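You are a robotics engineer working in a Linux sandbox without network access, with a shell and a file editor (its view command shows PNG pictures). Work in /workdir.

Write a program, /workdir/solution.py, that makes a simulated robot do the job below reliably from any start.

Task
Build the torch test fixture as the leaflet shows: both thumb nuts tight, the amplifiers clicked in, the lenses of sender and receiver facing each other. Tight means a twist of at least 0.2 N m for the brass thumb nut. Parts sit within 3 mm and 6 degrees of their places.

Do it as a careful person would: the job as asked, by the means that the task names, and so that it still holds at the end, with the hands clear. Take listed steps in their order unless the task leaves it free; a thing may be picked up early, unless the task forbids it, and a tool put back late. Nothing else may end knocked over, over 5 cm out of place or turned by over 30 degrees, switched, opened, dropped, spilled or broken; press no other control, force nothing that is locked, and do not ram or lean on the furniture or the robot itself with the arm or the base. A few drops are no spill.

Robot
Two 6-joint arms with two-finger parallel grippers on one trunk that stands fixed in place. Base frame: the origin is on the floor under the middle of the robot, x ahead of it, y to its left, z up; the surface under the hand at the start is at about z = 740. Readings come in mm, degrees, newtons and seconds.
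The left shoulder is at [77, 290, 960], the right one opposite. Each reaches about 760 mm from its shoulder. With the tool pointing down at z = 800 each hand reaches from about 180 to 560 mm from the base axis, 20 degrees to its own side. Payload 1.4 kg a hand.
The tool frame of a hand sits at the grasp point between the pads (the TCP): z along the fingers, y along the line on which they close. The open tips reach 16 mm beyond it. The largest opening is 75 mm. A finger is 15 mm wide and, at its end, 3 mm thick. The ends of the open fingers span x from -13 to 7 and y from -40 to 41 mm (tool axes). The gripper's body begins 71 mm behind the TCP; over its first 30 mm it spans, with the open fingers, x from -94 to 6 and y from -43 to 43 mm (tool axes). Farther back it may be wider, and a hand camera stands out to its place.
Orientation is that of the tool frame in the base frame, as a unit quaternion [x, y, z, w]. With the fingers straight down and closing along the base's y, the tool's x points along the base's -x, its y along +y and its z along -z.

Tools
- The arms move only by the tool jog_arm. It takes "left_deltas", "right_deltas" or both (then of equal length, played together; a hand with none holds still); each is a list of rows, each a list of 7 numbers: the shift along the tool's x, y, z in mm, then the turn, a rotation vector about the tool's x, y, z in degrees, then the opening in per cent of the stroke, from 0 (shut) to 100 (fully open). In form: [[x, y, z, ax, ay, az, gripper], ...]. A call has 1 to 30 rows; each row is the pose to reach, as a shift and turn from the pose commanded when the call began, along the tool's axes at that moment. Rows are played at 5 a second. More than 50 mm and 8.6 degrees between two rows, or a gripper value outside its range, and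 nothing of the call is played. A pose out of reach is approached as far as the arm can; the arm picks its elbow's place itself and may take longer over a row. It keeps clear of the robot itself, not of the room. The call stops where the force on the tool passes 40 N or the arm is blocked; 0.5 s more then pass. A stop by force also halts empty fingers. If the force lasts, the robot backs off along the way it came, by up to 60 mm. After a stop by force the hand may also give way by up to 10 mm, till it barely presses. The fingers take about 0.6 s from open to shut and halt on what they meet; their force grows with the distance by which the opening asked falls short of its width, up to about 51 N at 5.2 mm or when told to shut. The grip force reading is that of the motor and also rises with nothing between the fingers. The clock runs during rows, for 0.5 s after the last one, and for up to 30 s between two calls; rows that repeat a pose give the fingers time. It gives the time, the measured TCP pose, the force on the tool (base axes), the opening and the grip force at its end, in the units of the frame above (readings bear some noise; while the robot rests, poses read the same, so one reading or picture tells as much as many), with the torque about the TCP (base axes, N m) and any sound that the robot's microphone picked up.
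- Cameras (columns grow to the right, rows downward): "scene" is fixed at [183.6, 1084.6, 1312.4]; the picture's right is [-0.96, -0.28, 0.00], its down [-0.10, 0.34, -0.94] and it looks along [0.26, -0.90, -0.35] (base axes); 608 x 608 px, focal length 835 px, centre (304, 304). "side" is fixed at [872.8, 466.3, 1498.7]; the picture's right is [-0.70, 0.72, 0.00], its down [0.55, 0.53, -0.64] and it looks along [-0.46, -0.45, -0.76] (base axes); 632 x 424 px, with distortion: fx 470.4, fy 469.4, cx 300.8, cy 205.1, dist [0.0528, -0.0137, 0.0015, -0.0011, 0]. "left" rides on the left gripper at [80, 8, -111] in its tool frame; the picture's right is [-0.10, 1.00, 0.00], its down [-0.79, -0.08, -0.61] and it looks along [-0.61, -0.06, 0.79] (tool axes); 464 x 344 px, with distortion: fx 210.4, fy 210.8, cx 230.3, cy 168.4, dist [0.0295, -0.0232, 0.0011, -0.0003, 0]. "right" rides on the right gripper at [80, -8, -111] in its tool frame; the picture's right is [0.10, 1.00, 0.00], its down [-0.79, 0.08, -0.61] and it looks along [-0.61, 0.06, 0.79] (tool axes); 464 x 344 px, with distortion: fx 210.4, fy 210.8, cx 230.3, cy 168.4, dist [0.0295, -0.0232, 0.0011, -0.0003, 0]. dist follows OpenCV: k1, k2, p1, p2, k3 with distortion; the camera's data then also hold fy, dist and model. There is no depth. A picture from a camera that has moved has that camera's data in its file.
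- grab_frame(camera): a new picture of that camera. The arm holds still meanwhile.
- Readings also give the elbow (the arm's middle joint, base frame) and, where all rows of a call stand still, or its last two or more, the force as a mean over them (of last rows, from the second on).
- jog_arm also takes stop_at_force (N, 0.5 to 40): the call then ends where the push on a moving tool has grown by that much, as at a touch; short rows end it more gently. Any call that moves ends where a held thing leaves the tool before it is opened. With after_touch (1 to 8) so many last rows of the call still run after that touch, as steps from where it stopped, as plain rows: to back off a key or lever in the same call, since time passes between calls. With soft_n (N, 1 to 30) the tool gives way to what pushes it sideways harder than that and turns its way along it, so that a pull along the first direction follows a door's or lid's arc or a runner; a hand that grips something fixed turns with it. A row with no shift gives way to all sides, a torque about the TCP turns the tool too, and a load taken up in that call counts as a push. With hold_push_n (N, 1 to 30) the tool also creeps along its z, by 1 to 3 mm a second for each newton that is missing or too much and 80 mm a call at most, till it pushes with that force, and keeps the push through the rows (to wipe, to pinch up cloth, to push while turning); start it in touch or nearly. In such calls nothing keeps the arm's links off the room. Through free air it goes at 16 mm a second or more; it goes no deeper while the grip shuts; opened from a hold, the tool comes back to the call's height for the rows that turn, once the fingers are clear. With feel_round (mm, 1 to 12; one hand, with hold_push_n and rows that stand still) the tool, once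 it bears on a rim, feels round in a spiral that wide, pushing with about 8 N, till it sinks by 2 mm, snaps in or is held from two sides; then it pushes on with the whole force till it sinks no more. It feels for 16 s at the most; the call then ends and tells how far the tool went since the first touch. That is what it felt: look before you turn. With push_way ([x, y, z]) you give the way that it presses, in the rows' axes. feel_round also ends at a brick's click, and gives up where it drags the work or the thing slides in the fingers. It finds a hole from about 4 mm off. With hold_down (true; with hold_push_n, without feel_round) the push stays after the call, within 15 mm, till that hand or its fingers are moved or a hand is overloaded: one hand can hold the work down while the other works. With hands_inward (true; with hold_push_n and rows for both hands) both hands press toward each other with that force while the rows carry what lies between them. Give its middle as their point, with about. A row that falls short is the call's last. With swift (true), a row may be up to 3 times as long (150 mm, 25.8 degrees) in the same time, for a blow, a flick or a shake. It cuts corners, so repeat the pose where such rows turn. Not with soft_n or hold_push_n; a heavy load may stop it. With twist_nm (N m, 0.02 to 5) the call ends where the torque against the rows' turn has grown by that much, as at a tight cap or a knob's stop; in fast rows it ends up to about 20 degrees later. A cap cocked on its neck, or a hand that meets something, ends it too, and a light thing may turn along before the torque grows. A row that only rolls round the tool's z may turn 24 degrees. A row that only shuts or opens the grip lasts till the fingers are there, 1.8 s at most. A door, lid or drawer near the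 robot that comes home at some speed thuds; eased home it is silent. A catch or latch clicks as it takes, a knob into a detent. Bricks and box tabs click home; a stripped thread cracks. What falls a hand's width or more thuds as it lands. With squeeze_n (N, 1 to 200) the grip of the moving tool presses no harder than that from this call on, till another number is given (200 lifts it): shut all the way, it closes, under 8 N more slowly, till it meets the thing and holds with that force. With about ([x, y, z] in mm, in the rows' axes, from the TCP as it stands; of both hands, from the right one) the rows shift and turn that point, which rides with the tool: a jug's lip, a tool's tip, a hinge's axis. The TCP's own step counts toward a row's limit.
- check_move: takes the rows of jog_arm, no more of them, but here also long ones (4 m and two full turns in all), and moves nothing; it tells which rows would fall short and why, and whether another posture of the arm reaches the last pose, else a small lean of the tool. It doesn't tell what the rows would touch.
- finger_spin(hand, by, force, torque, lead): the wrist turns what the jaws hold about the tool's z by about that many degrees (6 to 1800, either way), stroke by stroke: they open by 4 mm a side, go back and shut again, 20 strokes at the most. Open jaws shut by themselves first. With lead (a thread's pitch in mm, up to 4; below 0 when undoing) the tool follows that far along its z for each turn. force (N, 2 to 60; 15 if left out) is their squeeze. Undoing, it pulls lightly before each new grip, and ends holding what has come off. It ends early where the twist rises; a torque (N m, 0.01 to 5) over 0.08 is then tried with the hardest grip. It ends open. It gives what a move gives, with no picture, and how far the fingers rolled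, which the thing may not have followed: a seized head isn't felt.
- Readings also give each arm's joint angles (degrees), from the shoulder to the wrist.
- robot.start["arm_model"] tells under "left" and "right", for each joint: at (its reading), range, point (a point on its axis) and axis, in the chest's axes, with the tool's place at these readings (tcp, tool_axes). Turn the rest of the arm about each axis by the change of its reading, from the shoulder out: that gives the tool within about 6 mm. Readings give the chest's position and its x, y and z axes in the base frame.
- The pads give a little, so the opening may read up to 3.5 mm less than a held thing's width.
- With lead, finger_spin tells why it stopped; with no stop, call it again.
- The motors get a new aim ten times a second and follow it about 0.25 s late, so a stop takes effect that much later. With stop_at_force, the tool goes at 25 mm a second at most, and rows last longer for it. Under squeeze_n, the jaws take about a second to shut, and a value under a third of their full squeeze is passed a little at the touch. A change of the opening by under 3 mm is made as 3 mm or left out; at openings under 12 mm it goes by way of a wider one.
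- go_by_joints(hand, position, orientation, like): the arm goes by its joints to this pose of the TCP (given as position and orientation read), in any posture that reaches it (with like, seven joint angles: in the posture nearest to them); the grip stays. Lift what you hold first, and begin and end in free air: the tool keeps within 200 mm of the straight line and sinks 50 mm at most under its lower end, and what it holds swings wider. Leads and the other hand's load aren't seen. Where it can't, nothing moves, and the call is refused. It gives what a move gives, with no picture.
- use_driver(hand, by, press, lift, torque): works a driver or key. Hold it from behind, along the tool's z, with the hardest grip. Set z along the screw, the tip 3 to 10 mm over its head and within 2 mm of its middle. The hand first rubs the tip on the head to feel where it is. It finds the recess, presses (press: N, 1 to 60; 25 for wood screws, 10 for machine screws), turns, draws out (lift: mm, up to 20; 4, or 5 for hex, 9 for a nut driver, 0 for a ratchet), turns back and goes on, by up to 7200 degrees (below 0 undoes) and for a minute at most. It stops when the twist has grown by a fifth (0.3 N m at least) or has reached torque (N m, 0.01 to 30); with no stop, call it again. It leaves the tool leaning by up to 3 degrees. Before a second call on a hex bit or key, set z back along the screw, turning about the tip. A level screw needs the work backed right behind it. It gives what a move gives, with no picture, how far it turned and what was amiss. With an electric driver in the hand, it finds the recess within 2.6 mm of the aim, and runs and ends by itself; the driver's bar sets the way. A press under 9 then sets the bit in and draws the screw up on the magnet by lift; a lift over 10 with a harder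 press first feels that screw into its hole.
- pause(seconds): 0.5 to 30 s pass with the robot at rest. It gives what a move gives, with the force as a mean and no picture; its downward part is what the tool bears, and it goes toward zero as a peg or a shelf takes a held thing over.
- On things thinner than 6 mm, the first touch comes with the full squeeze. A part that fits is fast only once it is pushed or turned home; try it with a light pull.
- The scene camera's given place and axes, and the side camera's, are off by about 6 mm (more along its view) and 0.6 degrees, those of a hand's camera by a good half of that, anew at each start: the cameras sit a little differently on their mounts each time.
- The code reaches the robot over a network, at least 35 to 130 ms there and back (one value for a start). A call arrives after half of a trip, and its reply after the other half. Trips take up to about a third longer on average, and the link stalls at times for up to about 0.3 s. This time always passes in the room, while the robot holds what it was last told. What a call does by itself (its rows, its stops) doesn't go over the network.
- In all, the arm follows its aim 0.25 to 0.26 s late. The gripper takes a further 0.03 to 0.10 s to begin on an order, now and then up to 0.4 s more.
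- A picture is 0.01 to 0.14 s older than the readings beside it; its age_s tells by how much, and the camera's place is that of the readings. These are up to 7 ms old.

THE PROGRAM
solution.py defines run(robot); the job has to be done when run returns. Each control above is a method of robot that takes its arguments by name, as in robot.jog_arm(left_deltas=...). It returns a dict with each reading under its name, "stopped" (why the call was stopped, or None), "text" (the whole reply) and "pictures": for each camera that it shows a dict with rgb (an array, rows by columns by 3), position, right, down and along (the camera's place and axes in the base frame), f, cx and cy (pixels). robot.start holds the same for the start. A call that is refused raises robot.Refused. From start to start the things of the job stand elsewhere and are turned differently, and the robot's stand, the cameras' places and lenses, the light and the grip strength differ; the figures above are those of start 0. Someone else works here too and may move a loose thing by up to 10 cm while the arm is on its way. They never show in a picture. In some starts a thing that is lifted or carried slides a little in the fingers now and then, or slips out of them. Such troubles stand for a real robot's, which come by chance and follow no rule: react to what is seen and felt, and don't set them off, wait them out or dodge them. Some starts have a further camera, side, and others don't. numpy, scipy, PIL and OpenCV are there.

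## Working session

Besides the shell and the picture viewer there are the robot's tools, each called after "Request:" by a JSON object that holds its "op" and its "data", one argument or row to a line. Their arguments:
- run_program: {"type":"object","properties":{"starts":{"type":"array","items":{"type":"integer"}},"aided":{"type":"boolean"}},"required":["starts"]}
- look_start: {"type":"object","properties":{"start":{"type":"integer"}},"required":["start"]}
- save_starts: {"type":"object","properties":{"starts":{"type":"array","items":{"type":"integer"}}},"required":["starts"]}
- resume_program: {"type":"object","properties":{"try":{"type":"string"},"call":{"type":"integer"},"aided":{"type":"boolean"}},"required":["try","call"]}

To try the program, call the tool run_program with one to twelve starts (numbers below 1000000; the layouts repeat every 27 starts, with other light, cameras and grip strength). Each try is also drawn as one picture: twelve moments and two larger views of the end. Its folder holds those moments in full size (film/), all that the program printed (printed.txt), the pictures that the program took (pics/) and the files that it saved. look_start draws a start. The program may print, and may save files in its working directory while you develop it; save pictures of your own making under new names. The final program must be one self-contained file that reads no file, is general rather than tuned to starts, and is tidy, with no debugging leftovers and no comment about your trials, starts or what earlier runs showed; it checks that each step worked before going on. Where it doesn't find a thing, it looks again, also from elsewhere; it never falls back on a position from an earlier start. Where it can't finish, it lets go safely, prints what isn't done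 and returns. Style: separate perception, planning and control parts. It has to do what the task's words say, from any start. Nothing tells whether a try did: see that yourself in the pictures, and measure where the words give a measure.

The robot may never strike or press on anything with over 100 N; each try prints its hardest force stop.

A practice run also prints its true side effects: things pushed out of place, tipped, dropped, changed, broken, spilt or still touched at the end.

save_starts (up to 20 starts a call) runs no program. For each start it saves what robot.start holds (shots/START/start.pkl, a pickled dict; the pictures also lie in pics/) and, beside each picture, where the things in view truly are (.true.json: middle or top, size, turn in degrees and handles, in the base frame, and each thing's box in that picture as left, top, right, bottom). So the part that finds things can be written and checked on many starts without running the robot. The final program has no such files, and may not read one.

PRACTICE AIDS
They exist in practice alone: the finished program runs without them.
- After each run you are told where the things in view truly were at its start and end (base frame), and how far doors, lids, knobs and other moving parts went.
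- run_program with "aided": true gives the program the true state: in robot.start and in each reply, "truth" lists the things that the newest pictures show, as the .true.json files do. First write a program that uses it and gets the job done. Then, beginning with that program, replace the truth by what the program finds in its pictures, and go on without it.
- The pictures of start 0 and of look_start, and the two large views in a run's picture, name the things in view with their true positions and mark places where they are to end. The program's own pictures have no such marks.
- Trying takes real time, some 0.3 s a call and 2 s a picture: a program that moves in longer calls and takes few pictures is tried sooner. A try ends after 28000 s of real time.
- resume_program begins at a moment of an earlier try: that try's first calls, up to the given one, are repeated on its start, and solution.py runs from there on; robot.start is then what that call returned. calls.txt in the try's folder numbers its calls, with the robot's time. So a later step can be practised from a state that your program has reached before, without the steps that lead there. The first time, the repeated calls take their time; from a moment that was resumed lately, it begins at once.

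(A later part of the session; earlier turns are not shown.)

```bash
cd /workdir && ls -la . src dev && wc -l src/*.py && cat dev/mk.sh
```

```text
.:
total 180
drwxr-xr-x 11 agent agent   4096 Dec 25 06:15 .
drwxr-xr-x 22 root  root    4096 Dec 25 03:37 ..
drwxr-xr-x  2 agent agent   4096 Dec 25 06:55 __pycache__
drwxr-xr-x  4 agent agent   4096 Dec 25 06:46 bak
drwxr-xr-x  2 agent agent   4096 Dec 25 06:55 dev
drwxr-xr-x  2 agent agent   4096 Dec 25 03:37 pics
drwxr-xr-x 39 agent agent   4096 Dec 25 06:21 runs
drwxr-xr-x 29 agent agent   4096 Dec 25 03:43 shots
-rw-r--r--  1 agent agent 125685 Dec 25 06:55 solution.py
drwxr-xr-x  2 agent agent   4096 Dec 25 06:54 src
drwxr-xr-x  3 agent agent   4096 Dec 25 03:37 start0
-rw-r--r--  1 agent agent    544 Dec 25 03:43 tab.py
drwxr-xr-x  2 agent agent   4096 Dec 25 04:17 v

dev:
total 634568
drwxr-xr-x  2 agent agent      4096 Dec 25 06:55 .
drwxr-xr-x 11 agent agent      4096 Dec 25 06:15 ..
-rw-r--r--  1 agent agent 127706992 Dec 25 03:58 V.pkl
-rw-r--r--  1 agent agent  67555688 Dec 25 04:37 V1.pkl
-rw-r--r--  1 agent agent  65303783 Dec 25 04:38 V11.pkl
-rw-r--r--  1 agent agent  65303901 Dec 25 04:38 V12.pkl
-rw-r--r--  1 agent agent  65303806 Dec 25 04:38 V19.pkl
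-rw-r--r--  1 agent agent 127707026 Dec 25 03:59 V2.pkl
-rw-r--r--  1 agent agent  65303738 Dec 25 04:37 V6.pkl
-rw-r--r--  1 agent agent  65303774 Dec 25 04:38 V7.pkl
-rw-r--r--  1 agent agent      1366 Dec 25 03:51 a1.py
-rw-r--r--  1 agent agent      2782 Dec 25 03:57 a2.py
-rw-r--r--  1 agent agent      2409 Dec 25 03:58 a3.py
-rw-r--r--  1 agent agent       293 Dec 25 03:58 a4.py
-rw-r--r--  1 agent agent      1271 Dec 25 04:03 a5.py
-rw-r--r--  1 agent agent      2552 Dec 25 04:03 a6.py
-rw-r--r--  1 agent agent      1491 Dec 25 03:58 ba.py
-rw-r--r--  1 agent agent      3904 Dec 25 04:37 ba2.py
-rw-r--r--  1 agent agent    119337 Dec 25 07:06 built.py
-rw-r--r--  1 agent agent      1961 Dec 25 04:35 cal1.py
-rw-r--r--  1 agent agent       873 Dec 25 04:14 crops.py
-rw-r--r--  1 agent agent      1097 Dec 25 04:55 d4.py
-rw-r--r--  1 agent agent       936 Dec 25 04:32 dv.py
-rw-r--r--  1 agent agent      2441 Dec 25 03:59 e1.py
-rw-r--r--  1 agent agent      1348 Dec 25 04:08 e2.py
-rw-r--r--  1 agent agent      2189 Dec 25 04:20 e3.py
-rw-r--r--  1 agent agent      2338 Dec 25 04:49 e4.py
-rw-r--r--  1 agent agent      3622 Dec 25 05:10 e5.py
-rw-r--r--  1 agent agent      7921 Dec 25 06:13 e6.py
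-rw-r--r--  1 agent agent      1012 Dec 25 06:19 e7.py
-rw-r--r--  1 agent agent      2041 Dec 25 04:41 fit1.py
-rw-r--r--  1 agent agent      2882 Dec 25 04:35 fit2.py
-rw-r--r--  1 agent agent      1867 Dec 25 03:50 geo.py
-rw-r--r--  1 agent agent      3472 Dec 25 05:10 h0.py
-rwxr-xr-x  1 agent agent       164 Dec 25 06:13 lg.sh
-rw-r--r--  1 agent agent       560 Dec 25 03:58 load.py
-rw-r--r--  1 agent agent      6693 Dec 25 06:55 log1.py
-rw-r--r--  1 agent agent       964 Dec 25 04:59 m1.py
-rwxr-xr-x  1 agent agent       241 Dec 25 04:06 mk.sh
-rw-r--r--  1 agent agent      5346 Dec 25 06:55 mock.py
-rw-r--r--  1 agent agent      1165 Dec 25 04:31 models.py
-rw-r--r--  1 agent agent      2680 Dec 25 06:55 p1.py
-rw-r--r--  1 agent agent       731 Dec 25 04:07 plot.py
-rw-r--r--  1 agent agent       854 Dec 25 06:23 sv.py
-rw-r--r--  1 agent agent      1273 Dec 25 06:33 t1.py
-rw-r--r--  1 agent agent      3515 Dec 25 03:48 xlib.py

src:
total 148
drwxr-xr-x  2 agent agent  4096 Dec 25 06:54 .
drwxr-xr-x 11 agent agent  4096 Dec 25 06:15 ..
-rw-r--r--  1 agent agent   224 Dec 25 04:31 0_head.py
-rw-r--r--  1 agent agent 10357 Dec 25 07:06 a_geometry.py
-rw-r--r--  1 agent agent  9671 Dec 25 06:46 b_things.py
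-rw-r--r--  1 agent agent  9974 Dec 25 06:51 c_arm.py
-rw-r--r--  1 agent agent 14693 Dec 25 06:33 d_vision.py
-rw-r--r--  1 agent agent 15028 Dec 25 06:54 e_find.py
-rw-r--r--  1 agent agent 10674 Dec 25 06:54 f_eyes.py
-rw-r--r--  1 agent agent 15256 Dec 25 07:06 g_plan.py
-rw-r--r--  1 agent agent  9628 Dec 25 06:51 h_control.py
-rw-r--r--  1 agent agent  6751 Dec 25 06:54 i_workplace.py
-rw-r--r--  1 agent agent 13501 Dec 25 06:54 j_skills.py
-rw-r--r--  1 agent agent  3556 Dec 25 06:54 k_job.py
    10 src/0_head.py
   243 src/a_geometry.py
   164 src/b_things.py
   196 src/c_arm.py
   284 src/d_vision.py
   264 src/e_find.py
   216 src/f_eyes.py
   288 src/g_plan.py
   169 src/h_control.py
   137 src/i_workplace.py
   261 src/j_skills.py
    89 src/k_job.py
  2321 total
#!/bin/bash
# mk.sh file... : solution.py = src + extra dev files
cd /workdir; for f in src/*.py "$@"; do cat $f; echo; echo; done | sed -e :a -e '/^\n*$/{$d;N;ba' -e '}' > solution.py; python3 -m py_compile solution.py && wc -l solution.py
```

```bash
cd /workdir && cat src/0_head.py src/a_geometry.py src/b_things.py
```

```text
"""Builds the torch test fixture with two arms."""
import copy
import functools
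import itertools
from dataclasses import dataclass, field, replace

import cv2
import numpy as np
from scipy.spatial.transform import Rotation

# ----------------------------------------------------------------------------
# Geometry: poses, solids and rays (mm and degrees)
# ----------------------------------------------------------------------------
EX, EY, EZ = np.eye(3)


def unit(v):
    v = np.asarray(v, float)
    return v / np.maximum(np.linalg.norm(v, axis=-1, keepdims=True), 1e-12)


def turn(vector):
    """Rotation matrices of rotation vectors."""
    return Rotation.from_rotvec(np.array(vector, float), degrees=True).as_matrix()


def turn_vector(rotation):
    return Rotation.from_matrix(rotation).as_rotvec(degrees=True)


def about(axis, angle):
    """Rotation matrices about a coordinate axis (0, 1 or 2)."""
    angle = np.radians(angle)
    i, j = (axis + 1) % 3, (axis + 2) % 3
    r = np.zeros(np.shape(angle) + (3, 3))
    r[..., axis, axis] = 1
    r[..., i, i] = r[..., j, j] = np.cos(angle)
    r[..., j, i] = np.sin(angle)
    r[..., i, j] = -np.sin(angle)
    return r


def pose(position=(0, 0, 0), rotation=np.eye(3)):
    position, rotation = np.asarray(position, float), np.asarray(rotation, float)
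    t = np.zeros(np.broadcast_shapes(position.shape[:-1], rotation.shape[:-2]) + (4, 4))
    t[..., :3, :3], t[..., :3, 3], t[..., 3, 3] = rotation, position, 1
    return t


def inverse(t):
    back = np.swapaxes(t[..., :3, :3], -1, -2)
    return pose(-(back @ t[..., :3, 3:])[..., 0], back)


def apply(t, points):
    return np.asarray(points, float) @ np.swapaxes(t[..., :3, :3], -1, -2) + (
        t[:3, 3] if t.ndim == 2 else t[..., None, :3, 3])


def shifted(t, shift):
    out = np.array(t)
    out[..., :3, 3] += shift
    return out


def nudged(t, twist):
    """A pose shifted by twist[:3] and turned about its own origin by twist[3:], in outer axes."""
    twist = np.asarray(twist, float)
    return pose(t[..., :3, 3] + twist[..., :3], turn(twist[..., 3:]) @ t[..., :3, :3])


def twist_between(a, b):
    rotation = b[..., :3, :3] @ np.swapaxes(a[..., :3, :3], -1, -2)
    return np.concatenate([b[..., :3, 3] - a[..., :3, 3], turn_vector(rotation)], -1)


def carry_over(offset):
    """Takes a twist about one point to the same twist about a point that lies offset from it."""
    matrix = np.eye(6)
    matrix[:3, 3:] = np.radians(np.cross(np.eye(3), offset)).T
    return matrix


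def doubt_of(shift, rotation, axes=np.eye(3)):
    """The covariance of a twist, from its deviations along and about the given axes."""
    both = np.kron(np.eye(2), axes) * np.r_[np.ones(3) * shift, np.ones(3) * rotation]
    return both @ both.T


def angle_between(a, b):
    return np.degrees(np.arccos(np.clip(np.sum(unit(a) * unit(b), -1), -1, 1)))


def swing(a, b):
    """The smallest rotation that takes direction a to direction b."""
    axis = np.cross(a, b)
    if np.linalg.norm(axis) < 1e-9:
        axis = np.cross(a, EX if abs(a[0]) < 0.9 else EY)
    return turn(unit(axis) * angle_between(a, b))


class Shape:
    """A union of boxes and cylinders, each of one material."""

    FIELDS = ("round", "axes", "centre", "half", "material")

    def __init__(self, *arrays):
        self.round, self.axes, self.centre, self.half, self.material = arrays

    def __len__(self):
        return len(self.round)

    def __add__(self, other):
        return Shape(*(np.concatenate([getattr(self, f), getattr(other, f)]) for f in self.FIELDS))

    def __getitem__(self, which):
        return Shape(*(getattr(self, f)[which] for f in self.FIELDS))

    def at(self, t):
        return Shape(self.round, t[:3, :3] @ self.axes, apply(t, self.centre), self.half, self.material)

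    def grown(self, margin):
        return Shape(self.round, self.axes, self.centre, self.half + margin, self.material)

    def cast(self, origin, rays):
        """Distance to, and index of, the first solid on each unit ray (inf and -1 for none)."""
        offset = self.centre - origin
        miss = np.sum(offset ** 2, 1) - (rays @ offset.T) ** 2
        ray, solid = np.nonzero(miss < np.sum(self.half ** 2, 1))
        o = -np.einsum("mi,mij->mj", offset, self.axes)[solid]
        d = np.einsum("ni,nij->nj", rays[ray], self.axes[solid])
        d[np.abs(d) < 1e-9] = 1e-9
        half = self.half[solid]
        near, far = (-np.sign(d) * half - o) / d, (np.sign(d) * half - o) / d
        a = d[:, 0] ** 2 + d[:, 1] ** 2
        b = (o[:, 0] * d[:, 0] + o[:, 1] * d[:, 1]) / a
        square = b ** 2 - (o[:, 0] ** 2 + o[:, 1] ** 2 - half[:, 0] ** 2) / a
        root, curved = np.sqrt(np.abs(square)), self.round[solid]
        enter = np.where(curved, np.maximum(-b - root, near[:, 2]), near.max(1))
        leave = np.where(curved, np.minimum(-b + root, far[:, 2]), far.min(1))
        hits = np.flatnonzero((enter < leave) & (enter > 0) & (~curved | (square > 0)))
        hits = hits[np.argsort(-enter[hits])]
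        depth, index = np.full(len(rays), np.inf), np.full(len(rays), -1)
        depth[ray[hits]], index[ray[hits]] = enter[hits], solid[hits]
        return depth, index

    def distance(self, points, limit=60.0):
        """Signed distance from each point to the shape, up to a limit."""
        flat = np.ascontiguousarray(points.reshape(-1, 3).T, np.float32)
        best = np.full(flat.shape[1], limit, np.float32)
        reach = np.einsum("nij,nj->ni", np.abs(self.axes), self.half) + limit
        low, high = np.float32(self.centre - reach), np.float32(self.centre + reach)
        for i in np.flatnonzero(np.all((low < flat.max(1, initial=-1e9)) & (high > flat.min(1, initial=1e9)), 1)):
            near = np.flatnonzero(np.all((flat > low[i, :, None]) & (flat < high[i, :, None]), 0))
            out = np.abs(self.axes[i].T @ (flat[:, near] - self.centre[i, :, None]))
            if self.round[i]:
                out[0], out[1] = np.sqrt(out[0] ** 2 + out[1] ** 2), -1e3
            out -= self.half[i, :, None]
            gap = np.sqrt(np.sum(np.maximum(out, 0) ** 2, 0)) + np.minimum(out.max(0), 0)
            best[near] = np.minimum(best[near], gap)
        return best.reshape(points.shape[:-1])

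    def lowest(self):
        upward = np.abs(self.axes[:, 2]) * self.half
        drop = np.where(self.round, np.hypot(upward[:, 0], upward[:, 1]) + upward[:, 2], upward.sum(1))
        return np.min(self.centre[:, 2] - drop)

    def skin(self, rings=3):
        """Points on rings round each solid."""
        angle = np.radians(np.arange(0, 360, 45))
        circle = np.c_[np.cos(angle), np.sin(angle)]
        points = []
        for curved, axes, centre, half in zip(self.round, self.axes, self.centre, self.half):
            grid = np.array(list(itertools.product(*(np.linspace(-1, 1, 3 + int(h / 16) // 2 * 2) for h in half[:2]))))
            ring = circle if curved else grid[np.abs(grid).max(1) == 1]
            local = [np.c_[ring, np.full(len(ring), z)] for z in np.linspace(-1, 1, rings)]
            points.append(np.concatenate(local) * half @ axes.T + centre)
        return np.concatenate(points)

    def outline(self, eye, spacing):
        """Points, tangents and solid indices along all that could be an edge when seen from eye.

        The spacing is an angle in radians."""
        points, tangents, owners = [], [], []
        for i, (curved, axes, centre, half) in enumerate(zip(self.round, self.axes, self.centre, self.half)):
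            local_eye = (eye - centre) @ axes
            step = spacing * max(np.linalg.norm(local_eye), 100.0)
            p, t = (rim_lines if curved else box_lines)(half, local_eye, step)
            points.append(p @ axes.T + centre)
            tangents.append(t @ axes.T)
            owners.append(np.full(len(p), i))
        return np.concatenate(points), np.concatenate(tangents), np.concatenate(owners)


def spread(half_length, step):
    count = int(2 * half_length / step + 0.4)
    return (np.arange(count) - (count - 1) / 2) * (2 * half_length / (count + 0.6))


def box_lines(half, eye, step):
    points, tangents = [np.zeros((0, 3))], [np.zeros((0, 3))]
    for axis in range(3):
        i, j = (axis + 1) % 3, (axis + 2) % 3
        along = spread(half[axis], step)
        for a, b in ((1, 1), (1, -1), (-1, 1), (-1, -1)):
            if (a * eye[i] > half[i]) != (b * eye[j] > half[j]):
                p = np.empty((len(along), 3))
                p[:, axis], p[:, i], p[:, j] = along, a * half[i], b * half[j]
                points.append(p)
                tangents.append(np.tile(np.eye(3)[axis], (len(p), 1)))
    return np.concatenate(points), np.concatenate(tangents)


def rim_lines(half, eye, step):
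    radius, height = half[0], half[2]
    angle = np.linspace(0, 2 * np.pi, max(int(2 * np.pi * radius / step), 6), endpoint=False)
    out = np.c_[np.cos(angle), np.sin(angle), 0 * angle]
    facing = out @ eye > radius
    points, tangents = [], []
    for end in (1, -1):
        rim = out[facing != (end * eye[2] > height)]
        points.append(rim * radius + EZ * end * height)
        tangents.append(np.c_[-rim[:, 1], rim[:, 0], rim[:, 2]])
    away = np.hypot(eye[0], eye[1])
    for side in (1, -1) if away > radius * 1.05 else ():
        a = np.arctan2(eye[1], eye[0]) + side * np.arccos(radius / away)
        along = spread(height, step)
        points.append(np.outer(along, EZ) + [radius * np.cos(a), radius * np.sin(a), 0])
        tangents.append(np.tile(EZ, (len(along), 1)))
    return np.concatenate(points), np.concatenate(tangents)


def solid(curved, centre, half, material, axes=np.eye(3)):
    return Shape(np.array([curved]), np.array([axes], float), np.array([centre], float),
                 np.array([half], float), np.array([MATERIAL[material]]))


def box(x, y, length, width, low, high, material):
    return solid(False, (x, y, (low + high) / 2), (length / 2, width / 2, (high - low) / 2), material)


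def cylinder(x, y, diameter, low, high, material):
    return solid(True, (x, y, (low + high) / 2), (diameter / 2, diameter / 2, (high - low) / 2), material)


def frame(x, y, length, width, wall, low, high, material):
    """Four walls round an opening of the given length and width."""
    return union([box(x + s * (length + wall) / 2, y, wall, width + 2 * wall, low, high, material) for s in (1, -1)]
                 + [box(x, y + s * (width + wall) / 2, length + 2 * wall, wall, low, high, material) for s in (1, -1)])


def union(shapes):
    return functools.reduce(Shape.__add__, shapes)
# ----------------------------------------------------------------------------
# The things of the job, in the fixture's frame: origin under the middle of the base, x away from the robot
# ----------------------------------------------------------------------------
COLOURS = dict(room=(0, 0, 0), table=(190, 190, 165), mat=(105, 105, 110), cradle=(105, 105, 110),
               base=(155, 160, 160), black=(45, 45, 45), plate=(60, 60, 60), hole=(20, 20, 20), steel=(170, 170, 170),
               red=(180, 55, 45), brass=(150, 115, 30), orange=(215, 115, 45), green=(60, 135, 70),
               yellow=(200, 200, 85), blue=(45, 70, 125), white=(215, 215, 210), glass=(165, 170, 180),
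               bore=(100, 100, 100), paper=(215, 215, 205), cloth=(0, 0, 0))
MATERIAL = {name: i for i, name in enumerate(COLOURS)}
VIVID = ("red", "brass", "orange", "green", "yellow", "blue")


def expected_step(inner, outer):
    """The colour step at an edge between two materials: weights for a signed step, or one for a step of any sign."""
    step = np.subtract(COLOURS[inner], COLOURS[outer], dtype=float)
    if inner == outer or {inner, outer} & {"cloth"}:
        return np.zeros(4)
    if inner == "bore":
        return np.array([-0.58, -0.58, -0.58, 0])
    if inner in VIVID or outer in VIVID:
        return np.r_[unit(step - step.mean()) * 1.2, 0]
    if inner == "glass":
        return np.r_[[-1.2, -0.6, 1.8] if outer == "table" else [0.5, 0.5, 0.5], 0]
    if {inner, outer} & {"steel", "white"}:
        return np.array([0, 0, 0, 0.58])
    return np.r_[unit(step) * 0.58 * (np.linalg.norm(step) > 20 and outer != "room"), 0]


CONTRAST = np.array([[expected_step(inner, outer) for outer in COLOURS] for inner in COLOURS])
TABLE_TOP, MAT_TOP, BASE_TOP = 740.0, 748.0, 762.0
SOCKETS = ((-32.8, -100.3), (33.3, -100.3))
SLOTS = ((-41.8, 15.0), (-41.8, 85.0))
SHORT_STUDS, LONG_STUDS = ((-1.0, -35.0), (33.0, 115.0)), ((-1.0, 115.0), (33.0, -35.0))
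SOCKET_TOP, SLOT_TOP, SHORT_STUD_TOP, LONG_STUD_TOP = 776.1, 768.0, 793.0, 805.0
TABLE = box(150, 105, 800, 1590, 700, TABLE_TOP, "table")
WALL = box(0, -740, 1600, 100, 700, 1600, "room")
LEAFLET_WIDTH, LEAFLET_HEIGHT, LEAFLET_LEAN = 420.0, 300.0, 31.0
MAT = box(-60, 0, 279.8, 579.8, TABLE_TOP, MAT_TOP, "mat")
CRADLES = union([box(39, y, 25, 25, MAT_TOP, 755, "cradle") for y in (-253, -199)]
                + [box(-150, y, 74, 10, MAT_TOP, 760, "cradle") for y in (-55, 55)])
BASE = union(
    [box(0, 0, 111.9, 269.9, MAT_TOP, BASE_TOP - 0.1, "cradle"), box(0, 0, 112, 270, BASE_TOP - 0.1, BASE_TOP, "base")]
    + [frame(x, y, 19, 19, 4, BASE_TOP, SOCKET_TOP, "black") for x, y in SOCKETS]
    + [frame(x, y, 15, 41, 3, BASE_TOP, SLOT_TOP, "black") for x, y in SLOTS])
STUDS = union([cylinder(x, y, 6, BASE_TOP, SHORT_STUD_TOP, "steel") for x, y in SHORT_STUDS]
              + [cylinder(x, y, 6, BASE_TOP, LONG_STUD_TOP, "steel") for x, y in LONG_STUDS])
PLATE_ON_CRADLES = pose((-150, 0, 764))

PAD_CENTRE = np.array([-1.0, 0.0, 7.0])
PAD_DEPTHS, LAST_RESORT = {2.0: 0.0, 7.0: 0.04, 10.0: 0.12, 12.5: 0.3}, 1.0


def pinches(axes, width, centres, penalty=0.0, angles=range(0, 360, 5), depths=PAD_DEPTHS):
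    """Rows of (tool pose, width, penalty) for closing along an axis of a part, with the fingers from all sides."""
    rows = []
    for axis, (centre, off_centre), angle, depth in itertools.product(axes, centres.items(), angles, depths):
        down = -EZ if abs(axis[2]) < 0.5 else EX
        rotation = np.c_[np.cross(axis, down), axis, down] @ about(1, angle)
        rows.append((pose(centre - rotation @ (-1, 0, depth), rotation), width, penalty + off_centre + depths[depth]))
    return rows


def heights(*levels):
    """Points on a part's axis to pinch at, the first being the best."""
    return {(0, 0, z): 0.06 * i for i, z in enumerate(levels)}


def turns(count, end_for_end=False):
    """The poses that leave a part looking the same."""
    spun = pose(rotation=about(2, np.arange(count) * 360 / count))
    return np.concatenate([spun, spun @ pose(rotation=about(1, 180))]) if end_for_end else spun


class Kind:
    """A sort of part, about its middle and with z up as built in.

    Symmetries are the turns that change nothing, look-alikes those that change little, downs the ways it can rest."""

    def __init__(self, name, colour, weight, shape, symmetries, look_alikes, downs, grasps):
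        self.name, self.colour, self.weight, self.shape = name, colour, weight, shape
        self.symmetries, self.is_round = symmetries, len(symmetries) >= 24
        self.look_alikes = look_alikes[np.trace(look_alikes, axis1=1, axis2=2) < 3.9]
        self.rests = [swing(np.array(down, float), -EZ) for down in downs]
        self.grasps, self.widths, self.penalties = map(np.array, zip(*grasps))
        self.bottom, self.skin = shape.lowest(), shape.skin()
        self.radius = np.linalg.norm(self.skin, axis=1).max()
        self.patch = shape.centre[shape.material == MATERIAL[colour]][0]

    def offset(self, a, b):
        """The shift from one pose to another, and the turn in degrees that symmetry leaves between them."""
        if self.is_round:
            angle = angle_between(a[:3, 2], (b @ self.symmetries)[:, :3, 2])
        else:
            angle = np.linalg.norm(twist_between(a, b @ self.symmetries)[:, 3:], axis=1)
        return b[:3, 3] - a[:3, 3], angle.min()


def sensor(name, colour):
    lens = solid(True, (15.3, 0, 6.3), (5, 5, 3), "black", about(1, 90))
    return Kind(name, colour, 0.15, box(0, 0, 24.6, 24.6, -13, 13, colour) + lens + box(0, 0, 19, 19, -13.02, -12, "bore"),
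                turns(1), pose(rotation=Rotation.create_group("O").as_matrix()), (-EZ, EZ, -EX, EY, -EY),
                pinches((EY, -EY), 24.6, heights(2)) + pinches((EZ, -EZ), 26, heights(0), 0.2)
                + pinches((EX, -EX), 30.6, {(3, 0, 6): 0}, 0.4))


def end_to_end(length):
    """Pinches along a round or square part's axis, which serve to fetch it out of a tight corner."""
    return pinches((EZ, -EZ), length, heights(0), LAST_RESORT, range(0, 90, 5))


BUFFER = Kind("buffer", "red", 0.05, cylinder(0, 0, 16, -10, 10, "red") + cylinder(0, 0, 7, -10.02, 10.02, "hole"),
              turns(24, True), turns(1), (-EZ, EX), pinches([EY], 16, heights(2, 5, -1)) + end_to_end(20))
PLATE = Kind("nest plate", "plate", 1.3, union(
    [box(0, 0, 56, 176, -4, 4, "plate"), cylinder(0, 28, 34.6, 3, 4.02, "hole"), cylinder(0, -28, 28.6, 3, 4.02, "hole")]
    + [cylinder(x, y, 7.1, 3, 4.02, "hole") for x in (-17, 17) for y in (-75, 75)]), turns(1), turns(2), [-EZ],
    pinches((EX, -EX), 56, {(0, y, 0): abs(y) / 100 for y in (0, 15, -15, 30, -30)}, 0, range(-45, 46, 5),
            {4.0: 0, 8.0: 0.05})
    + pinches((EY, -EY), 24.4, {(0, -1.5, 0): 0}, LAST_RESORT, range(-40, 41, 5), {9.0: 0}))
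NUT = Kind("brass thumb nut", "brass", 0.55, cylinder(0, 0, 26, -3, 9, "brass") + cylinder(0, 0, 16, -9, -3, "brass")
           + cylinder(0, 0, 6, -9.02, 9.02, "hole"), turns(24), turns(1, True), (-EZ, EZ, EX),
           pinches([EY], 26, heights(3.5)) + end_to_end(18))
AMPLIFIER = Kind("fibre amplifier", "yellow", 0.2, box(0, 0, 14, 40, -13.5, 13.5, "yellow"), turns(2), turns(1, True),
                 (-EZ, EZ, EX), pinches([EY], 40, heights(4, 0)) + pinches([EX], 14, heights(5), 0.1)
                 + pinches((EZ, -EZ), 27, heights(0), LAST_RESORT))
NEST = Kind("head nest", "blue", 0.3, cylinder(0, 0, 50, -3, 14, "blue") + cylinder(0, 0, 27.5, -14, -3, "blue"),
            turns(24), turns(1, True), (-EZ, EZ, EX), pinches([EY], 50, heights(6)))
HOLDER = Kind("barrel holder", "white", 0.5, cylinder(0, 0, 42, -24, 36, "white")
              + cylinder(0, 0, 33.4, -36, -24, "white") + cylinder(0, 0, 34, -24, 36.02, "bore"),
              turns(24), turns(1, True), (-EZ, EZ, EX), pinches([EY], 42, heights(8, 22, -6)))
GAUGE = Kind("setting gauge", "green", 1.8, cylinder(0, 0, 32.8, -46, 24, "steel") + cylinder(0, 0, 22.4, 24, 46, "green"),
             turns(24), turns(1), (-EZ, EX),
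             pinches([EY], 22.4, heights(37), 0.1, range(-65, 66, 5), {7.0: 0, 10.0: 0.1})
             + pinches([EY], 32.8, heights(-5, 12)))
POST = Kind("acrylic post", "glass", 0.25, box(0, 0, 17.8, 17.8, -33, 33, "glass"), turns(4, True), turns(1), (-EZ, EX),
            pinches([EY], 17.8, heights(10, 22, 0)) + end_to_end(66))
SENDER, RECEIVER = sensor("beam sender", "orange"), sensor("beam receiver", "green")
STOCK = {PLATE: 1, NEST: 1, SENDER: 1, AMPLIFIER: 2, NUT: 2, BUFFER: 4, GAUGE: 1, RECEIVER: 1, HOLDER: 1, POST: 2}


@dataclass(eq=False)
class Seat:
    """A place of the leaflet: travel is the way from first touch to home, host the seat of the part it rests in."""
    kind: Kind
    centre: tuple
    travel: float
    host: object = None
    yaw: float = 0.0
    steepest: float = 60.0

    @property
    def pose(self):
        return pose(self.centre, about(2, self.yaw))


def leaflet_steps():
    buffers = [Seat(BUFFER, (x, y, 772), top - BASE_TOP) for top, studs in
               ((SHORT_STUD_TOP, SHORT_STUDS), (LONG_STUD_TOP, LONG_STUDS)) for x, y in studs]
    plate = Seat(PLATE, (16, 40, 786), 23)
    holder = Seat(HOLDER, (16, 68, 814), 12, plate)
    posts = [Seat(POST, (x, y, 795), 14) for x, y in SOCKETS]
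    return (buffers + [plate] + [Seat(NUT, (x, y, 799), 15) for x, y in LONG_STUDS]
            + [Seat(AMPLIFIER, (x, y, 775.5), 6, steepest=38) for x, y in SLOTS]
            + [Seat(NEST, (16, 12, 792.5), 11.5, plate), holder, Seat(GAUGE, (16, 68, 836), 60, holder)] + posts[::-1]
            + [Seat(RECEIVER, (*SOCKETS[1], 828), 13, posts[1], 180), Seat(SENDER, (*SOCKETS[0], 828), 13, posts[0])])
```

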